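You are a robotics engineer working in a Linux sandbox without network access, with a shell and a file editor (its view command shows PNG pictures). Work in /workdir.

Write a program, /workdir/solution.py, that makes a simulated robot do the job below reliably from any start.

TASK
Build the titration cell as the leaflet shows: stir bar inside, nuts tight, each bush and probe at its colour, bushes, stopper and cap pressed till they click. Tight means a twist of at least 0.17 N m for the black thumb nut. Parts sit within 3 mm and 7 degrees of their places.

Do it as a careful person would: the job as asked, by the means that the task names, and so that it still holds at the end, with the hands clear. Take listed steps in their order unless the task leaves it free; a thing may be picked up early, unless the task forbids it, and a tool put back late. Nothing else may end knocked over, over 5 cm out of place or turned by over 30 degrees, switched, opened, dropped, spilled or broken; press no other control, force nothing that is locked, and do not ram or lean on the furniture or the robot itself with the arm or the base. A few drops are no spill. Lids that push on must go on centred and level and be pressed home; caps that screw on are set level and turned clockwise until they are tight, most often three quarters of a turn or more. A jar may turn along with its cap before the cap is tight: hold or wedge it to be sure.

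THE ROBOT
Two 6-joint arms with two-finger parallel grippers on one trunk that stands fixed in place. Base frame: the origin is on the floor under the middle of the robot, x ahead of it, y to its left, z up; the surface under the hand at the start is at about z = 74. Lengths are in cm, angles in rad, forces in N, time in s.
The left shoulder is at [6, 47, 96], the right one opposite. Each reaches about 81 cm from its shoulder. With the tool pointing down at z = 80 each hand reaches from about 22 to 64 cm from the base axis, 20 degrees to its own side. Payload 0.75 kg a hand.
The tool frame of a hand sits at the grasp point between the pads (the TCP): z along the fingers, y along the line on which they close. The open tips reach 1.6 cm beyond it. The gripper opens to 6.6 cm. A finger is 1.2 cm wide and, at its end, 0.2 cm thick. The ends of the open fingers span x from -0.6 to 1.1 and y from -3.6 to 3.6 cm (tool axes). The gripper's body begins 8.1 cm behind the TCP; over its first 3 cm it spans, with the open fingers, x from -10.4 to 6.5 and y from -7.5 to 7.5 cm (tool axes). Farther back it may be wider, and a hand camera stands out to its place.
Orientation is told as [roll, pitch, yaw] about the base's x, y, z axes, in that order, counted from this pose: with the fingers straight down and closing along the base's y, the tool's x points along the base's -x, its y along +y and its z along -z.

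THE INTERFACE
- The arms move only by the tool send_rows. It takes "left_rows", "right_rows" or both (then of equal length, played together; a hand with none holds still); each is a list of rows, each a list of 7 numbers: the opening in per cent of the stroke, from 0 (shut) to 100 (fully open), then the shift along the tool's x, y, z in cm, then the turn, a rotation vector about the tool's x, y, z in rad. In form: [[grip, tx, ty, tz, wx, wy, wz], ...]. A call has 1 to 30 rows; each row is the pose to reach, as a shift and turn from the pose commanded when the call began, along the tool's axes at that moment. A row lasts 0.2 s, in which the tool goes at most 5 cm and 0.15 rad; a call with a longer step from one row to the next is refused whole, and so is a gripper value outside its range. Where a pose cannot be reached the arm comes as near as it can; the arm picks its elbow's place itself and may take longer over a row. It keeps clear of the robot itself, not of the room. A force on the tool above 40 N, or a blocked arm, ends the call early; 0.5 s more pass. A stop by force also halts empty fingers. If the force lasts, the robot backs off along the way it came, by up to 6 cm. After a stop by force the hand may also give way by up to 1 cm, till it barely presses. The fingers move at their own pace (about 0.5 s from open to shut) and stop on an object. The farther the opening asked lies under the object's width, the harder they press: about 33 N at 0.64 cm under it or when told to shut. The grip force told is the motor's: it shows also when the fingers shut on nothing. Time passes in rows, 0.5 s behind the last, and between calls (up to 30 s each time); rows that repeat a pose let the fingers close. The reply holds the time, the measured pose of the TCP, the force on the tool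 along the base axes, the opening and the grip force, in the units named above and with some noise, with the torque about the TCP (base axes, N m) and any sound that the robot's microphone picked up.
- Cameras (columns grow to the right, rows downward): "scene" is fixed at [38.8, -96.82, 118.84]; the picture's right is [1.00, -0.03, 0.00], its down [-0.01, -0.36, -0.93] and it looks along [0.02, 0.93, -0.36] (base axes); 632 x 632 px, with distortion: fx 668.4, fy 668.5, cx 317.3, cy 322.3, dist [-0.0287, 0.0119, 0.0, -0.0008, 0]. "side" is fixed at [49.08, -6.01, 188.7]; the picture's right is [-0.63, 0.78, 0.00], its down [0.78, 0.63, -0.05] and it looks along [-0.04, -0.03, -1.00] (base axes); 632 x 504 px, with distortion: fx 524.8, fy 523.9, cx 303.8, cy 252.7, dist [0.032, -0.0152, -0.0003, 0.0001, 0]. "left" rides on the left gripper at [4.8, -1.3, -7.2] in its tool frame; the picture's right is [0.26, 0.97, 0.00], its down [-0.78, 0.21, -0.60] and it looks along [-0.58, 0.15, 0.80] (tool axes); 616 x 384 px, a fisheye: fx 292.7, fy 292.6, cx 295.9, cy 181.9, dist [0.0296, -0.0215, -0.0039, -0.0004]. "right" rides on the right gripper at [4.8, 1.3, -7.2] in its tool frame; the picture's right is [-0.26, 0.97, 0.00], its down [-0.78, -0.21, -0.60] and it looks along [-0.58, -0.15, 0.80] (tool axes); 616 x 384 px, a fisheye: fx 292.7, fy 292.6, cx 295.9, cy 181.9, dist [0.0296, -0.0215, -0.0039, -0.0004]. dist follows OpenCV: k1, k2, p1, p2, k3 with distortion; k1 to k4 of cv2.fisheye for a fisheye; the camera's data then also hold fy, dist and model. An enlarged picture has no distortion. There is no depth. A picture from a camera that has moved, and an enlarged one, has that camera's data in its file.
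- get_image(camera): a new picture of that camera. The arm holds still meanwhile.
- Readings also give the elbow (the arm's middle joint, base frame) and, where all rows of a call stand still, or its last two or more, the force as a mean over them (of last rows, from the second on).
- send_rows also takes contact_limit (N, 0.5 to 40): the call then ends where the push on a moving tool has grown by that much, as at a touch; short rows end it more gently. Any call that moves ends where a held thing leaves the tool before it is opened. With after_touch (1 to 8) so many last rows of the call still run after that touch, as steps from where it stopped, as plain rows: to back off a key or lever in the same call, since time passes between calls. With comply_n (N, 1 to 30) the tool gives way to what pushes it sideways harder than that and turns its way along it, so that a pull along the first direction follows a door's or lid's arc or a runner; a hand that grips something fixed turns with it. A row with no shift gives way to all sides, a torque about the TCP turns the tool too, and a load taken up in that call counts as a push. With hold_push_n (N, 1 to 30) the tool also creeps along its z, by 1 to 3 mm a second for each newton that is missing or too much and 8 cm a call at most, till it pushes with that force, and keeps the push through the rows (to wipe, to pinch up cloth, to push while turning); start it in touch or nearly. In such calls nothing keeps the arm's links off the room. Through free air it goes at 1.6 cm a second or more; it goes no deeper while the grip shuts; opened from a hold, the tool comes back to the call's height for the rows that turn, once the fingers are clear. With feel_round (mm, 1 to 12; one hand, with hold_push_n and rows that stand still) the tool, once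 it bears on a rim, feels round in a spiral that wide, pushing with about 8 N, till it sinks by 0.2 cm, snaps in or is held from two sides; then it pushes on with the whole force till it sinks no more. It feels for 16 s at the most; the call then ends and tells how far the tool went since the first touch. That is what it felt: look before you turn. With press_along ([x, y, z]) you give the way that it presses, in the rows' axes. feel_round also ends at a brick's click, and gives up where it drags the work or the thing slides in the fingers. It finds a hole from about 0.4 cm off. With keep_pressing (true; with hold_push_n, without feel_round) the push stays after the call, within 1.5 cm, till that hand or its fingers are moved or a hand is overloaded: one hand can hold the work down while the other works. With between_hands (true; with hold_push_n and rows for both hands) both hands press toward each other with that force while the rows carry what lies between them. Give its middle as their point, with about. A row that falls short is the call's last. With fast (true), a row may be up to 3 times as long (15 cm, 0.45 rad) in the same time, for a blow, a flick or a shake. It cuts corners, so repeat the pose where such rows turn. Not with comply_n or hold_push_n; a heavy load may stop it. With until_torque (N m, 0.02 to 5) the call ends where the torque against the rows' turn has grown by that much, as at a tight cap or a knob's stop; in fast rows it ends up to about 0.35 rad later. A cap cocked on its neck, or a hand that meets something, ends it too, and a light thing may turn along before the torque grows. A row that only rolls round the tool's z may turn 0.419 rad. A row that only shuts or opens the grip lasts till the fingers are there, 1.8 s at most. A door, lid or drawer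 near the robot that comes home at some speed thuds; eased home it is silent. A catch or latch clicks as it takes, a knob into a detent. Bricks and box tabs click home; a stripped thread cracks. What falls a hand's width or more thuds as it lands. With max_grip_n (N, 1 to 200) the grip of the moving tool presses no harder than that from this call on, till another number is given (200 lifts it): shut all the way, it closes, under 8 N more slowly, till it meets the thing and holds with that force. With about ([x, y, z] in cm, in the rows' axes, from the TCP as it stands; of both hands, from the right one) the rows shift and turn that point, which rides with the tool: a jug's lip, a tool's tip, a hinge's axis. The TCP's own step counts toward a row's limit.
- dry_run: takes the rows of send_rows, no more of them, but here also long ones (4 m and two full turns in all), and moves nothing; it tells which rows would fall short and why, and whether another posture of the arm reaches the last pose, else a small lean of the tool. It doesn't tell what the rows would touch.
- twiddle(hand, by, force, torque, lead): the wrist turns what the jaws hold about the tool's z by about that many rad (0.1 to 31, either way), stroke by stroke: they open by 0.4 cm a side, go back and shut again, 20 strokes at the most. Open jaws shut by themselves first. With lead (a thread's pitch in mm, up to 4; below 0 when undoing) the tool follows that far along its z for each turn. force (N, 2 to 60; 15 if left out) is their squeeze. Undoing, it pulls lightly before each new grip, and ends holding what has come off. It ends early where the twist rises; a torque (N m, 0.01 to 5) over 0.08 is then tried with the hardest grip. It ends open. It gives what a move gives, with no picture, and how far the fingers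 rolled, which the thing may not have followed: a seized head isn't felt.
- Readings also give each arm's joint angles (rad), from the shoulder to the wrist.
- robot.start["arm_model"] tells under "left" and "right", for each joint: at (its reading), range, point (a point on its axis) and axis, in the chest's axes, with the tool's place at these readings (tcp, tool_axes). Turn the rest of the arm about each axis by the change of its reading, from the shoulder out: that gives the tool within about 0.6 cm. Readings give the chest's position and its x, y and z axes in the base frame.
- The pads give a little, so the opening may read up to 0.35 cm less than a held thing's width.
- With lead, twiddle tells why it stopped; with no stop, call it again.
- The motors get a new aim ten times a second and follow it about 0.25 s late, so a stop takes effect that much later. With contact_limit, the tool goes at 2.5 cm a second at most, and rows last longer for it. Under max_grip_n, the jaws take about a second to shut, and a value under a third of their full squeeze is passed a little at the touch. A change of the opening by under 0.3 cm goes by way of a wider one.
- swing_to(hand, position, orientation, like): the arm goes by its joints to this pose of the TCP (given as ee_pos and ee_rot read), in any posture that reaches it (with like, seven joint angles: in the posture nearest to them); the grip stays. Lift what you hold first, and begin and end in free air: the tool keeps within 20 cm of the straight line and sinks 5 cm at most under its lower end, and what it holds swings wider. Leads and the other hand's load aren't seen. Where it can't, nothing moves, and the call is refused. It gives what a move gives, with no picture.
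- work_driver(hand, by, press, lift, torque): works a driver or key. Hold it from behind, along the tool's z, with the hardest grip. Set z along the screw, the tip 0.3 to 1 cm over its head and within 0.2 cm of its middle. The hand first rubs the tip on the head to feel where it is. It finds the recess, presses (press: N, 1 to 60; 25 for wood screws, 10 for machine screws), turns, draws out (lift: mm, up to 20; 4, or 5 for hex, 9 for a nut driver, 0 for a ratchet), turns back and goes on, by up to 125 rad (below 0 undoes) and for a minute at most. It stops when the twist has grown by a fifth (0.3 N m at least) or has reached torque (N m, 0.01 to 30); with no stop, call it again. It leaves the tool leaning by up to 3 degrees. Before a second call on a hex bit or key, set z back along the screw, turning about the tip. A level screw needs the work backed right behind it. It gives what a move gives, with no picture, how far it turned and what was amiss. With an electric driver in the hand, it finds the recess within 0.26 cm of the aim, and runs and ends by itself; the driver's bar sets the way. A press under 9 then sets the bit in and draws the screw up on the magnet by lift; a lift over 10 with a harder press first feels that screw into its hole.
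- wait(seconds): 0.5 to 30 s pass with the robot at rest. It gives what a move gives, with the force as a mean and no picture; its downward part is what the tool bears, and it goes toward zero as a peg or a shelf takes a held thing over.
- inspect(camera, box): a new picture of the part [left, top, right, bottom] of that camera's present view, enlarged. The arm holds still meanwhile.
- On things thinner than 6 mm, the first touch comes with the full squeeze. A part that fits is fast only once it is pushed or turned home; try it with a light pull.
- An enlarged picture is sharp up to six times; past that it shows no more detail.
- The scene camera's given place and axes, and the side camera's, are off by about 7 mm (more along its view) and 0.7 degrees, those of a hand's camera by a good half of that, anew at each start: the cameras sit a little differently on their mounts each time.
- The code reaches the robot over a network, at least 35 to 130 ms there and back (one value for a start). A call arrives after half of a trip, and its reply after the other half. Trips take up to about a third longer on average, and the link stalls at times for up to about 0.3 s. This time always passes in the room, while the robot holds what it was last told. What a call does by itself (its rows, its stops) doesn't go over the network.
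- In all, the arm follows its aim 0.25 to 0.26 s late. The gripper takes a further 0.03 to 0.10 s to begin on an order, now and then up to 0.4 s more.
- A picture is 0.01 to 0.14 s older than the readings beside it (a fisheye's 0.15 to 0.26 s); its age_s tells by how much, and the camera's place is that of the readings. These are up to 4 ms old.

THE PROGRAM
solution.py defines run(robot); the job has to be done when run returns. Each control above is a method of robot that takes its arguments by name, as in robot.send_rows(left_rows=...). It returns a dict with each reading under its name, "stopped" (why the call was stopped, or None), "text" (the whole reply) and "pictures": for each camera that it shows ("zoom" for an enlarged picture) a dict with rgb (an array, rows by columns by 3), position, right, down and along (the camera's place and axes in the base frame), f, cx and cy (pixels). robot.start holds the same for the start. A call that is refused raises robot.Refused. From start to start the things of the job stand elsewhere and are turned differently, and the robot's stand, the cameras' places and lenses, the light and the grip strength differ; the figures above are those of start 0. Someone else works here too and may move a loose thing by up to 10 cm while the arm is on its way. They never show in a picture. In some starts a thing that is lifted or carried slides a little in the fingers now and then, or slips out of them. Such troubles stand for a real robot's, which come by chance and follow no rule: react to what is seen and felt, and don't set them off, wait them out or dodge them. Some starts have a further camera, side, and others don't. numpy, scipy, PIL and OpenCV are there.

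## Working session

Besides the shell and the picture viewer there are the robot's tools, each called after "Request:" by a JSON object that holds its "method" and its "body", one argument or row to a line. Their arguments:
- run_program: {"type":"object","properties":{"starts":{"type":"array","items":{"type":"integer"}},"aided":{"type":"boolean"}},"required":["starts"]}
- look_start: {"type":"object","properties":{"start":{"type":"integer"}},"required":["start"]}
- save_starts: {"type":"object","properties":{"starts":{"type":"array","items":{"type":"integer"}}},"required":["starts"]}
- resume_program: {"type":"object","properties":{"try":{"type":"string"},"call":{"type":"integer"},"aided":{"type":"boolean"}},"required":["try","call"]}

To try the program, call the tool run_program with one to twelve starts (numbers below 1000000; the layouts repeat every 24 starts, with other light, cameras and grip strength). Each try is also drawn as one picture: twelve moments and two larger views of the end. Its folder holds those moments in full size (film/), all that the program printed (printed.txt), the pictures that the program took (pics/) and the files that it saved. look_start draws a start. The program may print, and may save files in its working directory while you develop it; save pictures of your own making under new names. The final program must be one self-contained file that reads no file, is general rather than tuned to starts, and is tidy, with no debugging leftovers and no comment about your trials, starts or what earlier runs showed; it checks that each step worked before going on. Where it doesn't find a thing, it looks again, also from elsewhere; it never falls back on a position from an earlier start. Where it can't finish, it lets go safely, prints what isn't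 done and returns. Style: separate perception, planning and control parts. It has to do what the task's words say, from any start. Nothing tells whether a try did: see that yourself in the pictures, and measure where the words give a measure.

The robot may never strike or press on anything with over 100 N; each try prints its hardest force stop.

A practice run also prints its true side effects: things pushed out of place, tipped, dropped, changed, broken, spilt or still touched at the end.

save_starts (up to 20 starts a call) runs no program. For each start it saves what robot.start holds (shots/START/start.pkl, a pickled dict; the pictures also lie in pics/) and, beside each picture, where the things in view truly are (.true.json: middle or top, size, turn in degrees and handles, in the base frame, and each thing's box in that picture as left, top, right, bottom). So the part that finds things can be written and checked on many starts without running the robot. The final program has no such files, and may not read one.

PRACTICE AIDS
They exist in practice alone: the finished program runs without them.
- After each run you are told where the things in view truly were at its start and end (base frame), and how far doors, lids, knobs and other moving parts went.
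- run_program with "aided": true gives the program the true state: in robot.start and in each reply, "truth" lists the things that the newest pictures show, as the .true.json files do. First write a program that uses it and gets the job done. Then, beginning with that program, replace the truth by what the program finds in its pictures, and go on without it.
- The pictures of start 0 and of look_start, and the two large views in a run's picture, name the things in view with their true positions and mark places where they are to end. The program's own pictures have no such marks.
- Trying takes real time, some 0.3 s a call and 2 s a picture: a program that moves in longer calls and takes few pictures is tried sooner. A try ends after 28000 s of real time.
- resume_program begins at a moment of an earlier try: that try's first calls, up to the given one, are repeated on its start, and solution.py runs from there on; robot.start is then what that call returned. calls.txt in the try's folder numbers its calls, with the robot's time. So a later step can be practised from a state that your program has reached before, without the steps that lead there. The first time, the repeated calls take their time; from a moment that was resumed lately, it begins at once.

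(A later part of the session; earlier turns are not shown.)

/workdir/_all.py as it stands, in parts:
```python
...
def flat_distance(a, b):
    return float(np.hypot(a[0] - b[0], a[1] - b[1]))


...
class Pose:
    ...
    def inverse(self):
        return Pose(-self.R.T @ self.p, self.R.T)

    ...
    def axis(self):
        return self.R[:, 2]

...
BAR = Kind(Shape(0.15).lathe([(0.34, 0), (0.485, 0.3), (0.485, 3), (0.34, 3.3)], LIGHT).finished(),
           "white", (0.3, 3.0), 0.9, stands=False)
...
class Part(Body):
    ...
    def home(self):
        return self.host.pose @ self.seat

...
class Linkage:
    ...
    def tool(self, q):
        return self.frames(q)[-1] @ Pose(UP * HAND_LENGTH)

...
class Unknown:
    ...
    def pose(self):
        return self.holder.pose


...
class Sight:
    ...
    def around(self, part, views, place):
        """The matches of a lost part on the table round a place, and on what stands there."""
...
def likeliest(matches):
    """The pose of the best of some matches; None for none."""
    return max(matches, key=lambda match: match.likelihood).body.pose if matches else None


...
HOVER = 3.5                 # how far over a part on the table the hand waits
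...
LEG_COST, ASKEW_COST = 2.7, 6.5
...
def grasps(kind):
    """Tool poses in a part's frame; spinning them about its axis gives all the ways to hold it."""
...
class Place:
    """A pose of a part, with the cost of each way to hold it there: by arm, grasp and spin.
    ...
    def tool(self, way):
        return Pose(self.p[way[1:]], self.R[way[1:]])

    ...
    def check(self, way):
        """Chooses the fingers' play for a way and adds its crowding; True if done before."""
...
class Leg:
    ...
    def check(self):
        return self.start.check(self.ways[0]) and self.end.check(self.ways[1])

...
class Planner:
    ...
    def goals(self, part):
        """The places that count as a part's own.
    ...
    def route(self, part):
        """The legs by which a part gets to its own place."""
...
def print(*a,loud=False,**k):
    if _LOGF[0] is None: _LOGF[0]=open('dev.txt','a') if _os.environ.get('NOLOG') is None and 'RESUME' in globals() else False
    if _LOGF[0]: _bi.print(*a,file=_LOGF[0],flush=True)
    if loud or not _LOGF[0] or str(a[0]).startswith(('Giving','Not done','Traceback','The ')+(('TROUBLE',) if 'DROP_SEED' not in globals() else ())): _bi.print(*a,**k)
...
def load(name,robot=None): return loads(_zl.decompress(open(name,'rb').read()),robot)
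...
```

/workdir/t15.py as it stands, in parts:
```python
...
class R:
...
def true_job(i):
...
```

```bash
cd /workdir && export OMP_NUM_THREADS=1 && ls runs/051_start284/find* runs/051_start287/find*; grep -n -i "stopper" runs/051_start284/printed.txt | head -30; cat hook.py | head -120
```

```text
runs/051_start284/find_0085.bin
runs/051_start284/find_0125.bin
runs/051_start284/find_0179.bin
runs/051_start284/find_0730.bin
runs/051_start284/find_0779.bin
runs/051_start284/find_0879.bin
runs/051_start284/find_0888.bin
runs/051_start284/find_0898.bin
runs/051_start284/find_0907.bin
runs/051_start284/find_0916.bin
runs/051_start284/find_0926.bin
runs/051_start284/find_0935.bin
runs/051_start284/find_0944.bin
runs/051_start284/find_0953.bin
runs/051_start284/find_0965.bin
runs/051_start284/find_0974.bin
runs/051_start284/find_0986.bin
runs/051_start284/find_0995.bin
runs/051_start284/find_1004.bin
runs/051_start284/find_1013.bin
runs/051_start284/find_1024.bin
runs/051_start284/find_1033.bin
runs/051_start284/find_1045.bin
runs/051_start284/find_1054.bin
runs/051_start284/find_1063.bin
runs/051_start284/find_1072.bin
runs/051_start284/find_1083.bin
runs/051_start284/find_1092.bin
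runs/051_start287/find_0087.bin
runs/051_start287/find_0115.bin
runs/051_start287/find_0170.bin
runs/051_start287/find_0223.bin
runs/051_start287/find_0250.bin
runs/051_start287/find_0524.bin
runs/051_start287/find_0583.bin
runs/051_start287/find_0606.bin
runs/051_start287/find_0725.bin
runs/051_start287/find_0751.bin
runs/051_start287/find_0813.bin
runs/051_start287/find_0872.bin
runs/051_start287/find_0882.bin
runs/051_start287/find_0891.bin
runs/051_start287/find_0900.bin
runs/051_start287/find_0910.bin
runs/051_start287/find_0919.bin
runs/051_start287/find_0928.bin
runs/051_start287/find_0938.bin
runs/051_start287/find_0947.bin
runs/051_start287/find_0956.bin
runs/051_start287/find_0965.bin
runs/051_start287/find_0977.bin
runs/051_start287/find_0986.bin
runs/051_start287/find_0998.bin
runs/051_start287/find_1007.bin
runs/051_start287/find_1016.bin
runs/051_start287/find_1025.bin
runs/051_start287/find_1036.bin
runs/051_start287/find_1045.bin
5:DROP stopper 2.4 @ 865 w 0.0 to [([34.2, -20.9, 74.8], 90)]
6:Giving up: the stopper is nowhere to be seen
7:Not done: the stopper is not in place
# ---- development hook ----
import pickle as _pk, io as _io, time as _time, traceback as _tb, base64 as _b64, zlib as _zl, os as _os
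np.set_printoptions(precision=2,suppress=True,linewidth=200)
import builtins as _bi
_LOGF=[None]
def print(*a,loud=False,**k):
    if _LOGF[0] is None: _LOGF[0]=open('dev.txt','a') if _os.environ.get('NOLOG') is None and 'RESUME' in globals() else False
    if _LOGF[0]: _bi.print(*a,file=_LOGF[0],flush=True)
    if loud or not _LOGF[0] or str(a[0]).startswith(('Giving','Not done','Traceback','The ')+(('TROUBLE',) if 'DROP_SEED' not in globals() else ())): _bi.print(*a,**k)
class Proxy:
    def __init__(s,robot,n=0):
        s.robot,s.n,s.start,s.Refused,s.log,s.truth,s.job=robot,n,robot.start,robot.Refused,[],{},None
        s.keep(robot.start)
    def keep(s,r):
        t=r.get('truth') or []
        if isinstance(t,dict): t=t.get('things',t)
        if t: s.last_truth=t
    def __getattr__(s,name):
        f=getattr(s.robot,name)
        def call(**kw):
            t0=_time.time()
            try: r=f(**kw)
            except s.Refused as e:
                print('REFUSED',name,str(e)[:200]);s.log.append(dict(n=s.n,name=name,refused=str(e)));raise
            s.n+=1;s.keep(r)
            fr=_tb.extract_stack()[-6:-1]
            s.log.append(dict(n=s.n,name=name,kw=kw,r={k:v for k,v in r.items() if k!='pictures'},dt=_time.time()-t0,where=[x.name for x in fr],
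                 before={a.side:(a.aim,a.reading,a.offsets,a.bias.p,a.bias.R) for a in s.job.arms} if s.job else None))
            if r.get('stopped'): print('  STOP',s.n,name,str(r['stopped'])[:90])
            if r.get('heard'): print('  HEARD',s.n,r['heard'],name,[x.name for x in fr][-4:])
            if 'short' in r['text']: print('  TEXT',s.n,[l[:200] for l in r['text'].split('\n') if 'short' in l])
            return r
        return call
def _named():
    d={}
    for k,v in globals().items():
        if isinstance(v,(type,Kind,Shape)) and getattr(v,'__module__',None) in (Pose.__module__,): d[k]=v
        if k in('BUSHES','PROBES'): d.update({f'{k}.{c}':x for c,x in v.items()})
    d.update({k+'.shape':v.shape for k,v in list(d.items()) if isinstance(v,Kind)})
    d['BENCH']=BENCH
    d.update({f'F.{w/10}':finger_shape(round(w/10,1)) for w in range(0,68)})
    return d
def dumps(obj):
    ids={id(v):k for k,v in _named().items()}
    class P(_pk.Pickler):
        def persistent_id(s,o):
            if isinstance(o,Proxy): return 'ROBOT'
            if isinstance(o,dict) and 'pictures' in o and not KEEP_RGB[0]: return 'NONE'
            return ids.get(id(o))
    b=_io.BytesIO();P(b,4).dump(obj);return b.getvalue()
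def loads(b,robot=None):
    d=_named();d['ROBOT']=robot;d['NONE']=None
    class U(_pk.Unpickler):
        def persistent_load(s,k): return d[k]
    return U(_io.BytesIO(b)).load()
def _view_state(v):
    d={k:x for k,x in v.__dict__.items() if k not in('masks','blurs')};d['blurs']={}
    if not KEEP_RGB[0]: d['rgb']=None
    return d
def _view_copy(v):
    c=View.__new__(View);c.__dict__.update(v.__dict__);return c
View.__copy__=_view_copy
KEEP_RGB=[True];View.__getstate__=_view_state
def save(name,obj,rgb=True):
    KEEP_RGB[0]=rgb;open(name,'wb').write(_zl.compress(dumps(obj),1));KEEP_RGB[0]=True
def load(name,robot=None): return loads(_zl.decompress(open(name,'rb').read()),robot)
def snap(job,tag=''):
    save(f'state_{job.robot.n:04d}.bin',job,rgb=False);print(f'[{job.robot.n}] t={_time.time()-T0:.0f} cpu={_time.process_time():.0f}',tag)
T0=_time.time()
def run(robot):
    if RESUME:
        px=Proxy(robot,RESUME[1]);job=load(globals().get('STATE') or f'/workdir/runs/{RESUME[0]}/state_{RESUME[1]:04d}.bin',px)
    else:
        px=Proxy(robot);job=Job(px)
    px.job=job
    job.robot=px
    if not hasattr(job,'link'): job.link=Link(px)
    job.link.robot=px;job.link.arms=job.arms
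    for o in (job.sight,*job.arms): o.link=job.link
    try: main(job)
    except Exception: print(_tb.format_exc()[-1500:],loud=True)
    finally: _pk.dump(px.log,open('log.pkl','wb'));print('end',px.n,'t=%.0f'%(_time.time()-T0),_time.strftime('%H:%M:%S',_time.gmtime(T0)),loud=True)
VERBOSE=set(); SHOTS=[0]
def debug(tag,*a):
    if tag in('spot','gauge','check'):
        name,share,views,bodies,covers=a;SHOTS[0]+=1;ims=[]
        print(f'  {tag}#{SHOTS[0]}',name,np.round(share,2))
        if PICS:
            for v in views:
                im=np.ascontiguousarray(v.rgb).copy()
                for b in bodies:
                    e=Edges(v,b,covers)
                    for p,w in zip(e.pixels,e.hits() if len(e) else []): cv2.circle(im,(int(round(p[0]*16)),int(round(p[1]*16))),12,(0,255,0) if w else (255,0,255),-1,cv2.LINE_AA,4)
                ims.append(np.pad(im[::-1,::-1],((0,616-im.shape[0]),(0,0),(0,0))))
            cv2.imwrite(f'dbg_{SHOTS[0]:03d}.jpg',np.hstack(ims)[:,:,::-1],[1,92])
    elif tag=='say': print(*a)
    elif tag=='gauging':
        if SAVE_GAUGE: save(f'gauge_{SHOTS[0]+1:03d}.bin',(a[0].link.robot.n,*a),rgb=False)
    elif tag=='snap': snap(*a)
    elif tag=='st': st(*a)
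    elif tag=='twist':
        job,arm,nut,idle,first=a;t=[x for x in getattr(job.robot,'last_truth',[]) if 'nut' in x['name'] and abs(x['centre'][1]-nut.home.p[1])<2 and x['centre'][2]>80]
        if first: GLOBAL['tw']=[]
        else:
            GLOBAL['tw'].append('%d@%s'%(100*(arm.torque[2]-GLOBAL['idle']),int(t[0]['yaw']) if t else ''))
            if _tb.extract_stack()[-2].line.endswith('False)'): print('  tw',' '.join(GLOBAL['tw']),t[0]['centre'][2] if t else '')
        GLOBAL['idle']=idle
    elif tag=='explored': a[0].views=a[1];save('explore.bin',a[0]);a[0].views=None
    elif tag=='finding':
        print('  finding',a[1].name,a[3][:2]);a[0].views=a[2];a[0].sought=a[1],a[3];save(f'find_{a[0].robot.n:04d}.bin',a[0]);a[0].views=None
    elif tag=='matches':
        GLOBAL.setdefault('matches',[]).append(a);del GLOBAL['matches'][:-40]
        m=[(round(m.likelihood,2),*m.body.middle.round(1).tolist()) for m in sorted(a[1],key=lambda m:-m.likelihood) if m.likelihood>0.35]
        if m and not GLOBAL.get('quiet'): print('    match',a[0].name,*['%.2f@%.1f,%.1f,%.1f'%x for x in m[:3]])
    elif tag=='enter' and tag in VERBOSE: st(*a,'  enter')
    elif tag in VERBOSE: print('  ',tag,*[np.array2string(np.array(x)*(1e3 if tag=='settle' and k==2 else 1),precision=3 if k<2 else 0,suppress_small=True) for k,x in enumerate(a)])
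PICS=True;SAVE_GAUGE=True
GLOBAL={}
def st(job,arm,tag=''): print(tag,'h %.2f'%arm.height,(arm.tool@arm.hold).twist_to(arm.load.home_for(arm.tool@arm.hold))[[0,1,3,4,5]]*[1,1,57,57,57],'F',np.array(job.robot.log[-1]['r'][arm.side+'_ft_force']),'T',arm.torque,'w',arm.width)
def upgrade(job):
```

```bash
cd /workdir && export OMP_NUM_THREADS=1 && cat > t99.py <<'EOF'
from dev import *
import time
for f,xy,yaw in (('runs/051_start284/find_0879.bin',(34.2,-20.9),64),('runs/051_start287/find_0872.bin',(31.8,-15.0),178)):
    job=load(f);part,place=job.sought
    found=job.sight.around(part,job.views,place)
    part.pose=likeliest(found)
    print(part.name,part.pose.p,part.pose.axis,'cell',job.world.cell.pose.p)
    P=job.planner
    start=Place(P,part,part.pose,HOVER)
    print('start finite',np.isfinite(start.cost).sum((1,2)))
    goal=P.goals(part)[0]
    print('goal finite',np.isfinite(goal.cost).sum((1,2)))
    n=len(grasps(part.kind))
    for way in zip(*np.nonzero(np.isfinite(start.cost))):
        way=tuple(map(int,way));c0=start.cost[way];start.check(way)
        print(way,'lean',round(np.degrees(np.pi-start.tool(way).tilt)),round(c0,1),round(start.cost[way],1))
    for b in job.world.bodies:
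        if b is not part and b.pose is not None and flat_distance(b.middle,part.middle)<12: print('  near',b.name,b.middle)
EOF
python3 t99.py 2>&1 | head -120
```

```text
    match stopper 0.55@34.2,-21.3,74.8 0.43@34.6,-21.6,75.5 0.36@35.0,-21.3,75.5
stopper [ 32.72 -21.13  74.79] [ 1.   -0.09  0.  ] cell [52.96 -4.71 74.  ]
start finite [ 0 18]
goal finite [ 56 108]
(1, 7, 0) lean 36 0.5 inf
(1, 8, 0) lean 28 0.0 inf
(1, 9, 0) lean 20 0.1 inf
(1, 10, 0) lean 0 0.4 inf
(1, 11, 0) lean 0 0.9 4.6
(1, 12, 0) lean 10 0.3 6.4
(1, 13, 0) lean 10 0.8 9.7
(1, 14, 0) lean 20 0.4 5.8
(1, 15, 0) lean 20 0.7 inf
(1, 16, 0) lean 28 0.6 9.8
(1, 17, 0) lean 28 0.7 inf
(1, 18, 0) lean 35 0.8 13.6
(1, 19, 0) lean 35 0.8 inf
(1, 20, 0) lean 42 0.8 13.8
(1, 21, 0) lean 42 0.9 inf
(1, 22, 0) lean 48 1.1 14.9
(1, 23, 0) lean 48 1.3 inf
(1, 29, 12) lean 36 0.9 inf
  near cap [ 34.83 -27.55  74.65]
  near block [ 38.15 -21.81  75.1 ]
    match stopper 0.80@31.9,-14.8,74.8 0.45@31.9,-15.4,75.5
stopper [ 31.99 -13.27  74.79] [-0.03 -1.   -0.  ] cell [43.1   0.16 74.  ]
start finite [ 3 18]
goal finite [138 136]
(0, 20, 0) lean 42 0.5 inf
(0, 22, 0) lean 48 1.0 inf
(0, 29, 12) lean 36 1.3 inf
(1, 7, 0) lean 36 1.0 inf
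(1, 8, 0) lean 28 0.5 inf
(1, 9, 0) lean 20 0.5 inf
(1, 10, 0) lean 0 1.0 inf
(1, 11, 0) lean 0 0.4 inf
(1, 12, 0) lean 10 0.8 inf
(1, 13, 0) lean 10 0.2 inf
(1, 14, 0) lean 20 0.8 inf
(1, 15, 0) lean 20 0.3 inf
(1, 16, 0) lean 28 0.7 inf
(1, 17, 0) lean 28 0.6 inf
(1, 18, 0) lean 35 0.8 inf
(1, 19, 0) lean 35 0.7 inf
(1, 20, 0) lean 42 0.9 inf
(1, 21, 0) lean 42 0.7 inf
(1, 22, 0) lean 48 1.3 inf
(1, 23, 0) lean 48 1.0 inf
(1, 29, 12) lean 36 0.5 inf
  near block [ 28.14 -16.85  75.1 ]
```

```bash
cd /workdir && cat t15.py; ls runs | tail -80 | tr '\n' ' '; ls runs/*/explore.bin | wc -l; ls runs/*/explore.bin | tr '\n' ' '; cat src/c_linkage.py
```

```text
from dev import *
import tab,time
C={**pickle.load(open('cells0.pkl','rb')),**pickle.load(open('cells1.pkl','rb'))};C[15]=np.array([48,10,74.])
NAME={'long stir bar':'stir bar','cell lid':'lid','blue electrode':'blue probe','yellow temperature probe':'yellow probe','red dosing tip':'red probe','green gas frit':'green probe','orange drying tube':'orange probe','orange drying tube cap':'cap','purple stopper':'stopper'}
class R:
    Refused=Exception
def true_job(i):
    R.start=pickle.load(open(f'shots/{i}/start.pkl','rb'));j=Job(R);w=j.world
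    w.cell.pose=Pose([round((C[i][0]-3)/5)*5+3,round(C[i][1]/5)*5,74]);P={p.name:p for p in w.parts};nuts=['left thumb nut','right thumb nut']
    for t in tab.truth(i):
        n=nuts.pop(0) if 'nut' in t['name'] else NAME.get(t['name'],t['name'].replace('port ',''));p=P[n]
        pose=Pose(R=rot_z(np.radians(t['yaw'])+(np.pi/2 if n=='lid' else 0)))@list(p.kind.rests.values())[0]
        p.pose=pose.shifted((t['centre']-p.at(pose).middle)*[1,1,0]+UP*74)
    for p in w.parts:
        if p.pose is None: p.pose=Pose(w.cell.pose.p+[-18,-8*(1+w.parts.index(p)%3),0])@list(p.kind.rests.values())[0];print('unseen',p.name)
    w.fixtures=[rack_around([p.pose.p[:2] for p in w.parts if 'probe' in p.name]),Body('block',BLOCK,Pose(w.cell.pose.p+[-15,-17,0]))]
    w.ground=slab(outline(np.vstack([b.pose(b.shape.hull.corners) for b in w.bodies])[:,:2]),0,148)
    for a in j.arms: a.reading=j.planner.watching(a)
    return j
def show(l): return f"{l.arm.side[0].upper()}{np.degrees(np.pi-l.pick.tilt):.0f}"+'n'*(l.start.plays[l.ways[0]]<1.5)
if __name__=='__main__':
  for i in eval(sys.argv[1]):
    j=true_job(i);out=[];t0=time.time()
    for step in j.world.steps:
        for p in sorted(step,key=lambda p:-flat_distance(p.home.p,j.arms[1].linkage.shoulder)):
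            t=time.time();legs=j.planner.route(p);n=''.join(x[0] for x in p.name.split())
            out.append(n+':'+('NONE' if not legs else '+'.join(map(show,legs))+f'={sum(l.cost-LEG_COST for l in legs):.1f}')+(f'({time.time()-t:.0f}s)' if time.time()-t>2 else ''))
            p.pose=p.home if p.kind is not BAR else Pose(p.home.p)@BAR.rests['lying']
    print(i,j.world.cell.pose.p[:2],' '.join(out),round(time.time()-t0),flush=True)
037_start242 037_start243 037_start244 037_start245 037_start246 037_start247 037_start248 037_start249 037_start250 037_start251 038_start252 038_start253 038_start254 038_start255 038_start256 038_start257 038_start258 038_start259 038_start260 038_start261 038_start262 038_start263 039_start243 040_start243 041_start243 042_start243 043_start24 043_start25 043_start26 043_start27 043_start29 043_start30 043_start32 043_start33 043_start38 043_start39 043_start42 043_start47 044_start264 044_start265 044_start266 044_start267 044_start268 044_start269 044_start270 044_start271 044_start272 044_start273 044_start274 044_start275 046_start25 046_start272 046_start38 046_start39 046_start42 046_start47 047_start25 047_start39 047_start42 047_start47 048_start276 048_start277 048_start278 048_start279 048_start280 048_start281 048_start282 048_start283 048_start284 048_start285 048_start286 048_start287 049_start281 050_start281 051_start265 051_start270 051_start279 051_start281 051_start284 051_start287 106
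runs/009_start0/explore.bin runs/009_start1/explore.bin runs/009_start15/explore.bin runs/009_start18/explore.bin runs/009_start2/explore.bin runs/009_start22/explore.bin runs/021_start24/explore.bin runs/021_start27/explore.bin runs/022_start0/explore.bin runs/022_start3/explore.bin runs/023_start0/explore.bin runs/023_start3/explore.bin runs/024_start1/explore.bin runs/024_start15/explore.bin runs/024_start6/explore.bin runs/024_start9/explore.bin runs/025_start1/explore.bin runs/025_start10/explore.bin runs/025_start11/explore.bin runs/025_start12/explore.bin runs/025_start15/explore.bin runs/025_start6/explore.bin runs/025_start7/explore.bin runs/025_start8/explore.bin runs/026_start1/explore.bin runs/026_start10/explore.bin runs/026_start12/explore.bin runs/026_start13/explore.bin runs/026_start14/explore.bin runs/026_start15/explore.bin runs/026_start6/explore.bin runs/026_start7/explore.bin runs/027_start1/explore.bin runs/027_start10/explore.bin runs/027_start12/explore.bin runs/027_start13/explore.bin runs/027_start14/explore.bin runs/027_start15/explore.bin runs/027_start6/explore.bin runs/027_start7/explore.bin runs/028_start13/explore.bin runs/028_start15/explore.bin runs/028_start6/explore.bin runs/028_start7/explore.bin runs/029_start1/explore.bin runs/029_start11/explore.bin runs/029_start12/explore.bin runs/029_start8/explore.bin runs/030_start0/explore.bin runs/030_start16/explore.bin runs/030_start17/explore.bin runs/030_start19/explore.bin runs/030_start2/explore.bin runs/030_start3/explore.bin runs/030_start4/explore.bin runs/030_start5/explore.bin runs/031_start1/explore.bin runs/031_start15/explore.bin runs/031_start16/explore.bin runs/031_start18/explore.bin runs/031_start20/explore.bin runs/031_start21/explore.bin runs/031_start22/explore.bin runs/031_start23/explore.bin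 runs/031_start4/explore.bin runs/031_start5/explore.bin runs/032_start30/explore.bin runs/032_start31/explore.bin runs/032_start33/explore.bin runs/032_start35/explore.bin runs/032_start36/explore.bin runs/032_start37/explore.bin runs/032_start38/explore.bin runs/032_start40/explore.bin runs/032_start41/explore.bin runs/032_start42/explore.bin runs/032_start46/explore.bin runs/035_start26/explore.bin runs/035_start28/explore.bin runs/035_start29/explore.bin runs/035_start32/explore.bin runs/035_start34/explore.bin runs/035_start39/explore.bin runs/035_start43/explore.bin runs/035_start44/explore.bin runs/035_start45/explore.bin runs/035_start47/explore.bin runs/039_start243/explore.bin runs/043_start24/explore.bin runs/043_start25/explore.bin runs/043_start26/explore.bin runs/043_start27/explore.bin runs/043_start29/explore.bin runs/043_start30/explore.bin runs/043_start32/explore.bin runs/043_start33/explore.bin runs/043_start38/explore.bin runs/043_start39/explore.bin runs/043_start42/explore.bin runs/043_start47/explore.bin runs/051_start265/explore.bin runs/051_start270/explore.bin runs/051_start279/explore.bin runs/051_start281/explore.bin runs/051_start284/explore.bin runs/051_start287/explore.bin # ======================================================================================
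# Kinematics of an arm
# ======================================================================================

UPPER_ARM = np.array([5.955, 0.0, 30.0])
LOWER_ARM, HAND_LENGTH, LONGEST_REACH = 30.0, 19.975, 59.9
JOINT_LOW = np.array([-3.05, -1.815, 0.035, -3.05, -1.83, -3.05])
JOINT_HIGH = np.array([3.05, 1.222, 3.107, 3.05, 2.2, 3.05])
ELBOW_STRAIGHT = np.arctan2(UPPER_ARM[0], UPPER_ARM[2])
HAND_DOWN = np.diag([-1.0, 1.0, -1.0])


def leaning(lean, heading=0.0):
    """Tool axes with the fingers leaning toward a heading and the camera behind them."""
    return rot_z(heading) @ rot_y(-lean) @ HAND_DOWN


class Linkage:
    """Waist, shoulder, elbow, forearm roll, wrist pitch and wrist roll."""

    TURNS = (rot_z, rot_y, rot_y, rot_z, rot_y, rot_z)
    AXES = (2, 1, 1, 2, 1, 2)
    LINKS = (ORIGIN, ORIGIN, UPPER_ARM, UP * LOWER_ARM, ORIGIN, ORIGIN)
    MASSES = ((1, UPPER_ARM / 2, 0.8), (2, UP * LOWER_ARM / 2, 0.6), (5, (-0.5, 0.0, 6.5), 0.9))

    def __init__(self, shoulder):
        self.shoulder = shoulder

    def frames(self, q):
        frames = [Pose(self.shoulder)]
        for angle, link, turn in zip(q, self.LINKS, self.TURNS):
            frames.append(Pose(frames[-1](link), frames[-1].R @ turn(angle)))
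        return frames[1:]

    def tool(self, q):
        return self.frames(q)[-1] @ Pose(UP * HAND_LENGTH)

    def jacobian(self, q, point):
        """How a point on the tool shifts and how the tool turns, for each joint."""
        frames = self.frames(q)
        axes = np.array([frame.R[:, k] for frame, k in zip(frames, self.AXES)])
        return np.vstack([np.cross(axes, point - [frame.p for frame in frames]).T, axes.T])

    def weight_torques(self, q):
        """The torque of the arm's own weight about each joint, in N m."""
        frames = self.frames(q)
        return sum(-0.0981 * mass * self.jacobian(q, frames[link](at))[2] * (np.arange(6) <= link)
                   for link, at, mass in self.MASSES)

    def solve(self, p, R, near=np.zeros(6)):
        """Joint angles for a tool pose or a stack of them; out of reach, the arm is straight."""
        wrist = p - R[..., 2] * HAND_LENGTH - self.shoulder
        upper = np.linalg.norm(UPPER_ARM)
        bend = np.arccos(np.clip(((wrist ** 2).sum(-1) - upper ** 2 - LOWER_ARM ** 2)
                                 / (2 * upper * LOWER_ARM), -1, 1))
        waist = np.arctan2(wrist[..., 1], wrist[..., 0])
        dip = (np.arctan2(np.hypot(wrist[..., 0], wrist[..., 1]), wrist[..., 2])
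               - np.arctan2(LOWER_ARM * np.sin(bend), upper + LOWER_ARM * np.cos(bend)))
        M = (rot_z(waist) @ rot_y(dip + bend)).swapaxes(-1, -2) @ R
        roll, spin = np.arctan2(M[..., 1, 2], M[..., 0, 2]), np.arctan2(M[..., 2, 1], -M[..., 2, 0])
        pitch = np.arccos(np.clip(M[..., 2, 2], -1, 1))
        arm = [waist, dip - ELBOW_STRAIGHT, bend + ELBOW_STRAIGHT]
        plain = np.stack([*arm, roll, pitch, spin], -1)
        flipped = np.stack([*arm, wrap(roll + np.pi), -pitch, wrap(spin + np.pi)], -1)
        nearer = np.abs(plain - near).sum(-1) <= np.abs(flipped - near).sum(-1)
        return np.where(nearer[..., None], plain, flipped)

    def within_reach(self, tool):
        """The tool pose, drawn toward the shoulder as far as it takes to reach it."""
        wrist = tool.p - tool.axis * HAND_LENGTH - self.shoulder
        return tool.shifted(-unit(wrist) * max(0.0, np.linalg.norm(wrist) - LONGEST_REACH))

    def approach(self, start, goal, point, tolerance, ease):
        """Joint angles near start that bring the tool near goal, by weighted least squares.

        tolerance is the error allowed in the place of a point (tool axes) and in the tool's
        turn, along the base axes; ease is how far each joint may move for as much.
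        """
        q, tolerance, ease = start, np.asarray(tolerance), np.broadcast_to(ease, 6)
        for _ in range(4):
            at = self.tool(q) @ Pose(point)
            rows = np.vstack([self.jacobian(q, at.p) / tolerance[:, None], np.diag(1 / ease)])
            misses = np.r_[at.twist_to(goal @ Pose(point)) / tolerance, (start - q) / ease]
            q = q + np.linalg.lstsq(rows, misses, rcond=None)[0]
            q = np.clip(q, JOINT_LOW, JOINT_HIGH)
        return q

    def straight_way(self, a, b):
        """Postures between two, with the tool on a straight line and the wrist never flipping."""
        start, end = self.tool(a), self.tool(b)
        count = int(np.linalg.norm(end.p - start.p) / 2.0 + np.abs(b - a).max() / 0.2) + 1
        return [self.approach(a + share * (b - a), start.toward(end, share), ORIGIN,
                              spread(0.02, 0.05), 0.1)
                for share in np.arange(1, count + 1) / count]

    def bodies(self, q, width, side):
        """The fingers, the palm and the forearm."""
        tool = self.tool(q)
        return [Body(f"{side} fingers", finger_shape(round(width, 1)), tool),
                Body(f"{side} palm", PALM, tool),
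                Body(f"{side} forearm", FOREARM, self.frames(q)[2])]
```

View /workdir/start0/pics/000_side.png

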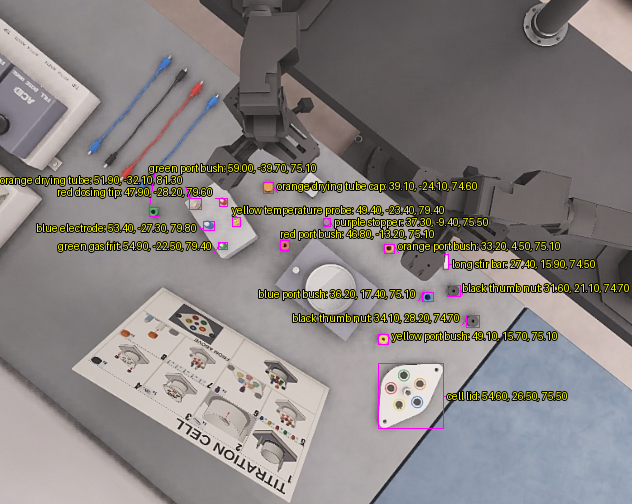

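```bash
cd /workdir && export OMP_NUM_THREADS=1 && cat > t100.py <<'EOF'
from t15 import *
for i in eval(sys.argv[1]):
    j=true_job(i);p=j.world.parts[0];t=time.time();legs=j.planner.route(p)
    g=legs[-1].goal;loc=p.home.inverse()@g;tool=legs[-1].end.tool(legs[-1].ways[1])
    print(i,j.world.cell.pose.p[:2],'+'.join(map(show,legs)),'cost %.1f'%sum(l.cost-LEG_COST for l in legs),'mid',loc(BAR.mark)-[0,0,.485],'off %.0f'%np.degrees(np.arcsin(abs(loc.axis[0]))),'lean %.0f'%np.degrees(np.pi-tool.tilt),'ytilt %.0f'%np.degrees(np.arcsin(tool.R[2,1])),'%.0fs'%(time.time()-t),flush=True)
EOF
(python3 t100.py "range(0,12)" > o1.txt 2>&1 &  python3 t100.py "range(12,24)" > o2.txt 2>&1; wait); grep -v unseen o1.txt o2.txt -h
```

```text
0 [48.  0.] L28 cost 5.9 mid [0.  0.  3.1] off 0 lean 28 ytilt 0 11s
1 [58. -5.] L20+R35 cost 10.9 mid [-0.  -0.   2.7] off 51 lean 35 ytilt -0 5s
2 [53. -5.] R28 cost 6.7 mid [0.  0.  3.1] off 0 lean 28 ytilt 0 5s
3 [48. -5.] L20+R10 cost 3.8 mid [0.  0.  1.5] off 0 lean 10 ytilt 0 6s
4 [53. -5.] L28+R28 cost 6.1 mid [0.  0.  3.1] off 0 lean 28 ytilt 0 5s
5 [58.  0.] L42 cost 13.2 mid [0.  0.  3.5] off 48 lean 42 ytilt -0 5s
6 [ 48. -10.] R0 cost 4.0 mid [0.  0.  1.1] off 0 lean 0 ytilt 0 4s
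7 [48.  0.] R28 cost 5.8 mid [-0.  -0.   3.1] off 0 lean 28 ytilt 0 8s
8 [ 48. -10.] R10 cost 3.0 mid [0.  0.  0.7] off 0 lean 10 ytilt 0 4s
9 [53.  0.] R35+L35 cost 10.7 mid [-0.   0.   3.1] off 45 lean 35 ytilt -0 8s
10 [ 48. -10.] R0 cost 3.7 mid [ 0.  -0.   1.1] off 0 lean 0 ytilt 0 4s
11 [ 48. -10.] R10 cost 2.5 mid [ 0.  -0.   0.7] off 0 lean 10 ytilt 0 4s
12 [53.  0.] L35 cost 11.0 mid [-0.   0.   3.1] off 45 lean 35 ytilt -0 9s
13 [48.  0.] L28+R28 cost 5.7 mid [ 0.  -0.   3.1] off 0 lean 28 ytilt 0 9s
14 [ 53. -10.] R10 cost 5.8 mid [0.  0.  1.5] off 0 lean 10 ytilt 0 3s
15 [48. 10.] L10 cost 2.8 mid [ 0.  -0.   0.7] off 0 lean 10 ytilt 0 5s
16 [ 53. -10.] L20+R20 cost 4.6 mid [0.  0.  2.7] off 0 lean 20 ytilt 0 3s
17 [48. -5.] R20+R10 cost 4.9 mid [-0.  -0.   1.5] off 0 lean 10 ytilt 0 7s
18 [ 43. -10.] R0 cost 3.7 mid [ 0.  -0.   1.1] off 0 lean 0 ytilt 0 6s
19 [ 48. -10.] R10 cost 2.9 mid [ 0.  -0.   0.7] off 0 lean 10 ytilt 0 4s
20 [53. -5.] L20+R28 cost 6.0 mid [0.  0.  3.1] off 0 lean 28 ytilt 0 6s
21 [48.  0.] L28 cost 5.8 mid [0.  0.  3.1] off 0 lean 28 ytilt 0 8s
22 [48.  0.] L20+R28 cost 5.8 mid [0.  0.  3.1] off 0 lean 28 ytilt 0 8s
23 [43.  0.] L10 cost 4.4 mid [-0.  -0.   1.5] off 0 lean 10 ytilt 0 7s
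```

```bash
cd /workdir && cat src/g_control.py
```

```text
# ======================================================================================
# Control: moving an arm with soft, sticking joints
# ======================================================================================

# How far a joint's aim leads its angle while that falls and while it rises: a fixed part
# in rad, and a part for each N m of the arm's weight on the joint.
LEAD_FALLING = np.array([[-0.7, -2.8, -8.2, -4.8, -6.4, -5.0], [0, -4.6, -2.5, -19, 0, 0]]) * 1e-3
LEAD_RISING = np.array([[0.7, -2.0, 12.6, 4.8, 6.7, 5.0], [0, -0.5, -3.4, -19, -14, 0]]) * 1e-3
STIFFNESS = np.array([43.0, 250.0, 230.0, 20.0, 50.0, 10.0])     # N m per rad
LANDING_NOISE = np.array([1.5, 2.5, 3.0, 2.5, 2.5, 2.5]) * 1e-3
LEAST_STEP = 4e-4


class Trouble(Exception):
    """Something went wrong that the step at hand cannot mend by itself."""


class Refusal(Trouble):
    """The robot would not do what it was asked."""


class Loss(Trouble):
    """A thing is nowhere to be seen."""


class Link:
    """Passes calls to the robot, hands the readings to the arms and counts the clicks heard."""

    def __init__(self, robot):
        self.robot, self.start, self.latches = robot, robot.start, 0
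        self.arms = [Arm(self, "left"), Arm(self, "right")]
        self.arms[0].other, self.arms[1].other = self.arms[::-1]

    def __call__(self, control, **arguments):
        try:
            reply = getattr(self.robot, control)(**arguments)
        except self.robot.Refused as refusal:
            raise Refusal(str(refusal)) from refusal
        for arm in self.arms:
            if f"{arm.side}_ee_pos" in reply:
                arm.note(reply)
        heard = str(reply.get("heard"))
        self.latches += heard.count("snap") + heard.count("click") - heard.count("pop")
        return reply


class Arm:
    """One arm. reading and aim are the robot's joint angles, q the true ones."""

    def __init__(self, link, side):
        start = link.start
        self.link, self.side = link, side
        self.signs = np.array([-1, 1, 1, -1, 1, -1]) if side == "left" else np.ones(6)
        shoulder = np.add(start["chest position"], start["arm_model"][side]["point"][1])
        self.linkage = Linkage(shoulder)
        self.offsets, self.bias = np.zeros(6), Pose()
        self.trim = np.zeros((2, 6))
        self.other, self.load, self.hold = None, None, None
        self.note(start)
        self.aim, self.opening = self.reading, STROKE
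        self.is_adrift = False      # after a stop the aim is uncertain till the next swing
        camera = View(start["pictures"][side]).told
        self.mount = self.told_mount = self.linkage.tool(self.reading).inverse() @ camera

    def note(self, reply):
        def told(name):
            return np.array(reply[f"{self.side}_{name}"], float)

        turn = Rotation.from_euler("xyz", told("ee_rot")).as_matrix()
        tool = Pose(told("ee_pos"), turn @ HAND_DOWN)
        angles = np.delete(told("joint angles"), 2) * self.signs
        self.reading = self.linkage.approach(angles, tool, ORIGIN, spread(0.01, 1e-3), 1e-3)
        self.width, self.torque = float(told("gripper_width")), told("wrist_torque")

    def holds(self, part):
        return abs(self.width + 0.1 - part.kind.width) < 0.4

    def take_up(self, reply, aim):
        """Checks the reply to a move toward an aim."""
        self.aim = aim
        if reply["stopped"]:
            self.lose_aim()
            raise Trouble(reply["stopped"])
        if self.load and not self.holds(self.load):
            raise Trouble(f"the {self.load.name} has slipped")
        if self.is_stretched and aim[2] > ELBOW_STRAIGHT + 0.25:
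            self.is_adrift = True
            raise Trouble(f"the {self.side} elbow does not bend")

    @property
    def is_stretched(self):
        return self.reading[2] < ELBOW_STRAIGHT + 0.06

    @property
    def q(self):
        return self.reading + self.offsets

    @property
    def tool(self):
        return self.bias @ self.linkage.tool(self.q)

    @property
    def camera(self):
        return self.tool @ self.mount

    @property
    def height(self):
        """How far the load is over its seat."""
        return self.load.height_of(self.tool @ self.hold)

    def over_seat(self, height):
        """The tool pose that holds the load a height over its seat."""
        home = self.load.home_for(self.tool @ self.hold)
        return home.shifted(home.axis * height) @ self.hold.inverse()

    def camera_at(self, reading):
        return self.linkage.tool(reading + self.offsets) @ self.mount

    def bodies(self):
        return [body.at(self.bias @ body.pose)
                for body in self.linkage.bodies(self.q, self.width, self.side)]

    def leads(self, q):
        """How far the aims lead the joints while these fall and while they rise."""
        load = np.array([np.ones(6), self.linkage.weight_torques(q)])
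        return (np.array([LEAD_FALLING, LEAD_RISING]) * load).sum(1) + self.trim

    def aim_for(self, q, step):
        """The aim that brings each joint to q by a step, or leaves it at rest."""
        falling, rising = self.leads(q)
        share = (1 + np.sign(step) * (np.abs(step) > LEAST_STEP)) / 2
        return q - self.offsets + falling + share * (rising - falling)

    def send(self, aims, **options):
        """Plays joint aims as rows."""
        rows, last = [], self.aim
        for aim in aims:
            twist = self.linkage.tool(last).twist_to(self.linkage.tool(aim))
            count = int(max(np.linalg.norm(twist[:3]) / 4.0, np.linalg.norm(twist[3:]) / 0.145)) + 1
            rows += list(np.linspace(last, aim, count + 1)[1:])
            last = aim
        for first in range(0, len(rows), 30):
            origin = self.linkage.tool(self.aim).inverse()
            steps = [origin @ self.linkage.tool(aim) for aim in rows[first:first + 30]]
            grip = 100 * self.opening / STROKE
            table = [np.r_[grip, step.p, rot_log(step.R)].tolist() for step in steps]
            reply = self.link("send_rows", **{f"{self.side}_rows": table}, **options)
            self.take_up(reply, rows[first:first + 30][-1])

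    def track(self, path):
        """Follows true joint angles and comes to rest at the last."""
        aims = [self.aim_for(q, q - before) for before, q in zip([self.q, *path], path)]
        self.send(aims + aims[-1:])

    def swing(self, q, splits=2):
        """Goes to true joint angles through free air, in parts if need be; False if refused."""
        aim = self.aim_for(q, q - self.q)
        tool = self.linkage.tool(aim)
        try:
            reply = self.link(
                "swing_to", hand=self.side, position=tool.p.tolist(),
                orientation=Rotation.from_matrix(tool.R @ HAND_DOWN).as_euler("xyz").tolist(),
                like=np.insert(aim * self.signs, 2, 0.0).tolist())
        except Refusal:
            stops = (self.q + q) / 2, q
            return splits > 0 and all(self.swing(stop, splits - 1) for stop in stops)
        self.bias, self.trim, self.is_adrift = Pose(), self.trim / 2, False
        self.take_up(reply, aim)
        return True

    def steer(self, q):
        """Goes to true joint angles by rows in place of a swing; False if it falls short."""
        self.track(np.linspace(self.q, q, int(np.abs(q - self.q).max() / 0.15) + 2)[1:])
        if self.swing(q, 0):
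            return True
        self.lose_aim()
        return False

    def lose_aim(self):
        self.aim, self.is_adrift = self.aim_for(self.q, np.zeros(6)), True

    def flex(self):
        """Bends a straight elbow the right way: it follows the hand, which nods and draws in."""
        self.swing(self.q)
        straight = self.aim + (ELBOW_STRAIGHT - self.aim[2]) * np.array([0, -0.5, 1, 0, -0.5, 0])
        stages = (-0.6, 0.0), (0.0, 0.0), (0.15, 0.3), (0.15, 0.8), (0.15, 0.8)
        self.send([straight + [0, -0.1 - bend / 2, bend, 0, nod * np.cos(straight[3]) - bend / 2, 0]
                   for nod, bend in stages])

    def line_to(self, goal, pace, q=None):
        """Joint angles along a straight line to a tool pose, pace cm apart."""
        goal, path = self.bias.inverse() @ goal, [self.q if q is None else q]
        start = self.linkage.tool(path[0])
        twist = start.twist_to(goal)
        count = int(max(np.linalg.norm(twist[:3]) / pace, np.linalg.norm(twist[3:]) / 0.135)) + 1
        for share in np.arange(1, count + 1) / count:
            tool = self.linkage.within_reach(start.toward(goal, share))
            path.append(self.linkage.approach(path[-1], tool, ORIGIN, spread(0.005, 0.002), 0.1))
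        return path[1:]

    def glide(self, *goals, pace=2.0):
        path = []
        for goal in goals:
            path += self.line_to(goal, pace, path[-1] if path else None)
        self.track(path)

    def step_to(self, goal, point, tolerance):
        """The step of those joints that bring a point of the tool surest to its goal.

        Each joint that moves lands a little off, so the others are better left at rest.
        """
        at = self.tool @ Pose(point)
        miss = at.twist_to(goal @ Pose(point)) / tolerance
        jacobian = self.linkage.jacobian(self.q, self.bias.inverse()(at.p)) / tolerance[:, None]
        best = (np.inf, None)
        for moving in grid(*[(0, 1)] * 6)[1:]:
            columns = jacobian * moving
            step = np.linalg.solve(columns.T @ columns + np.eye(6) / 0.1 ** 2, columns.T @ miss)
            risk = ((columns @ step - miss) ** 2).sum() + ((columns * LANDING_NOISE) ** 2).sum()
            best = min(best, (risk, step), key=lambda option: option[0])
        return best[1], np.linalg.norm(miss)

    def settle(self, goal, point, tolerance, tries=5):
        """Trims the tool, in free air, till a point of it is within a tolerance of its goal."""
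        for _ in range(tries):
            step, miss = self.step_to(goal, point, np.array(tolerance))
            debug("settle", miss, (self.tool @ Pose(point)).twist_to(goal @ Pose(point)), step)
            if miss < 1.0:
                return
            target = self.q + step
            self.track([target])
            for sense, trim in zip((-1, 1), self.trim):
                trim += 0.5 * np.clip(target - self.q, -0.008, 0.008) * (sense * step > -LEAST_STEP)

    def press(self, q, force, outward=0.0):
        """Bears down and outward through the load with forces, in N, without leaving a posture."""
        jacobian = self.linkage.jacobian(q, self.linkage.tool(q)(self.hold.p))
        torques = rot_z(q[0]) @ [outward, 0.0, -force] @ jacobian[:3] / 100
        aim = self.aim_for(q, np.sign(torques)) + torques / STIFFNESS
        self.send([(self.aim + aim) / 2, aim, aim])

    def open_to(self, width):
        self.opening = min(width, STROKE)
        self.send([self.aim])

    def shut(self, force=200.0):
        self.opening = 0.0
        self.send([self.aim], max_grip_n=force)
```

```bash
cd /workdir && ls runs/048_start283 runs/048_start283/film; cat runs/048_start283/printed.txt; head -70 runs/048_start283/calls.txt | cut -c1-160; ls runs/048_start283/pics | head -80 | tr '\n' ' '
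```

```text
runs/048_start283:
calls.txt
film
film.png
pics
printed.txt
solution.py

runs/048_start283/film:
00_0s.png
01_46s.png
02_94s.png
03_146s.png
04_207s.png
05_332s.png
06_477s.png
07_693s.png
08_810s.png
09_998s.png
10_1166s.png
11_1426s.png
1 0.1 s get_image
2 9.0 s swing_to
3 10.0 s send_rows
4 12.1 s swing_to
5 13.1 s send_rows
6 13.2 s get_image
7 15.1 s swing_to
8 16.1 s send_rows
9 16.2 s get_image
10 18.0 s swing_to
11 19.0 s send_rows
12 19.1 s get_image
13 20.9 s swing_to
14 21.9 s send_rows
15 22.0 s get_image
16 23.7 s swing_to
17 24.7 s send_rows
18 24.8 s get_image
19 26.4 s swing_to
20 27.4 s send_rows
21 27.5 s get_image
22 29.0 s swing_to
23 30.0 s send_rows
24 30.1 s get_image
25 31.8 s swing_to
26 32.8 s send_rows
27 32.9 s get_image
28 34.5 s swing_to
29 35.5 s send_rows
30 35.6 s get_image
31 41.2 s swing_to
32 42.2 s send_rows
33 43.7 s swing_to
34 44.8 s send_rows
35 44.9 s get_image
36 46.4 s swing_to
37 47.4 s send_rows
38 47.6 s get_image
39 49.2 s swing_to
40 50.2 s send_rows
41 50.3 s get_image
42 52.4 s swing_to
43 53.4 s send_rows
44 53.5 s get_image
45 55.4 s swing_to
46 56.4 s send_rows
47 56.5 s get_image
48 58.1 s swing_to
49 59.1 s send_rows
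50 59.2 s get_image
51 60.6 s swing_to
52 61.6 s send_rows
53 61.7 s get_image
54 63.2 s swing_to
55 64.2 s send_rows
56 64.4 s get_image
57 65.8 s swing_to
58 66.8 s send_rows
59 66.9 s get_image
60 83.5 s swing_to
61 84.5 s send_rows
62 85.5 s send_rows
63 85.6 s inspect
64 87.1 s send_rows
65 88.1 s send_rows
66 89.3 s send_rows
67 91.6 s send_rows
68 93.2 s swing_to
69 94.4 s send_rows
70 96.4 s send_rows
000_left.json 000_left.png 000_right.json 000_right.png 000_scene.json 000_scene.png 000_side.json 000_side.png 001_scene.json 001_scene.png 007_left.json 007_left.png 011_left.json 011_left.png 014_left.json 014_left.png 018_left.json 018_left.png 021_left.json 021_left.png 025_left.json 025_left.png 028_left.json 028_left.png 032_left.json 032_left.png 035_left.json 035_left.png 041_right.json 041_right.png 045_right.json 045_right.png 048_right.json 048_right.png 052_right.json 052_right.png 055_right.json 055_right.png 059_right.json 059_right.png 062_right.json 062_right.png 066_right.json 066_right.png 069_right.json 069_right.png 074_zoom.json 074_zoom.png 092_right.json 092_right.png 095_right.json 095_right.png 099_right.json 099_right.png 106_zoom.json 106_zoom.png 117_zoom.json 117_zoom.png 118_zoom.json 118_zoom.png 135_zoom.json 135_zoom.png 136_zoom.json 136_zoom.png 144_zoom.json 144_zoom.png 152_zoom.json 152_zoom.png 153_zoom.json 153_zoom.png 165_zoom.json 165_zoom.png 166_zoom.json 166_zoom.png 174_zoom.json 174_zoom.png 191_zoom.json 191_zoom.png 192_zoom.json 192_zoom.png 
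```

```bash
cd /workdir && ls | grep -v '^t[0-9]' | tr '\n' ' '; ls runs | head -30 | tr '\n' ' '; ls runs/001*/pics runs/002*/pics 2>/dev/null | head -60 | tr '\n' ' '; ls x
```

```text
_all.py a.log a0.log a1.log an1.py an2.py an3.py an4.py bak barspots.bin bundle.py camu.py cand0.pkl cand1.pkl cat.py cells.pkl cells0.pkl cells1.pkl dev.py e1.py e2.py ed.py fa0.pkl fa1.pkl fb0.pkl fb1.pkl fc0.pkl fc1.pkl head.txt hook.py klib.py lg.py maps0.pkl maps1.pkl meas.py mk.py mkfinal.py mont.py mounts.pkl o1.txt o2.txt old pics runs shots solution.py src start0 tab.py top.log v wrapl.py x xlib.py 003_start4 004_start0 006_start0 006_start1 006_start2 006_start5 007_start0 007_start5 008_start0 009_start0 009_start1 009_start15 009_start18 009_start2 009_start22 010_start2 011_start2 012_start2 013_start2 014_start2 015_start2 016_start2 017_start2 018_start2 019_start2 020_start2 021_start24 021_start27 022_start0 022_start3 bar.py
barexp.py
baronly.py
bush.py
closeups.py
drop.py
explore.py
flex.py
full.py
latchexp.py
lid.py
liftdrop.py
lookout.py
lookout2.py
nonut.py
nut.py
nutexp.py
refuse.py
rest.py
```

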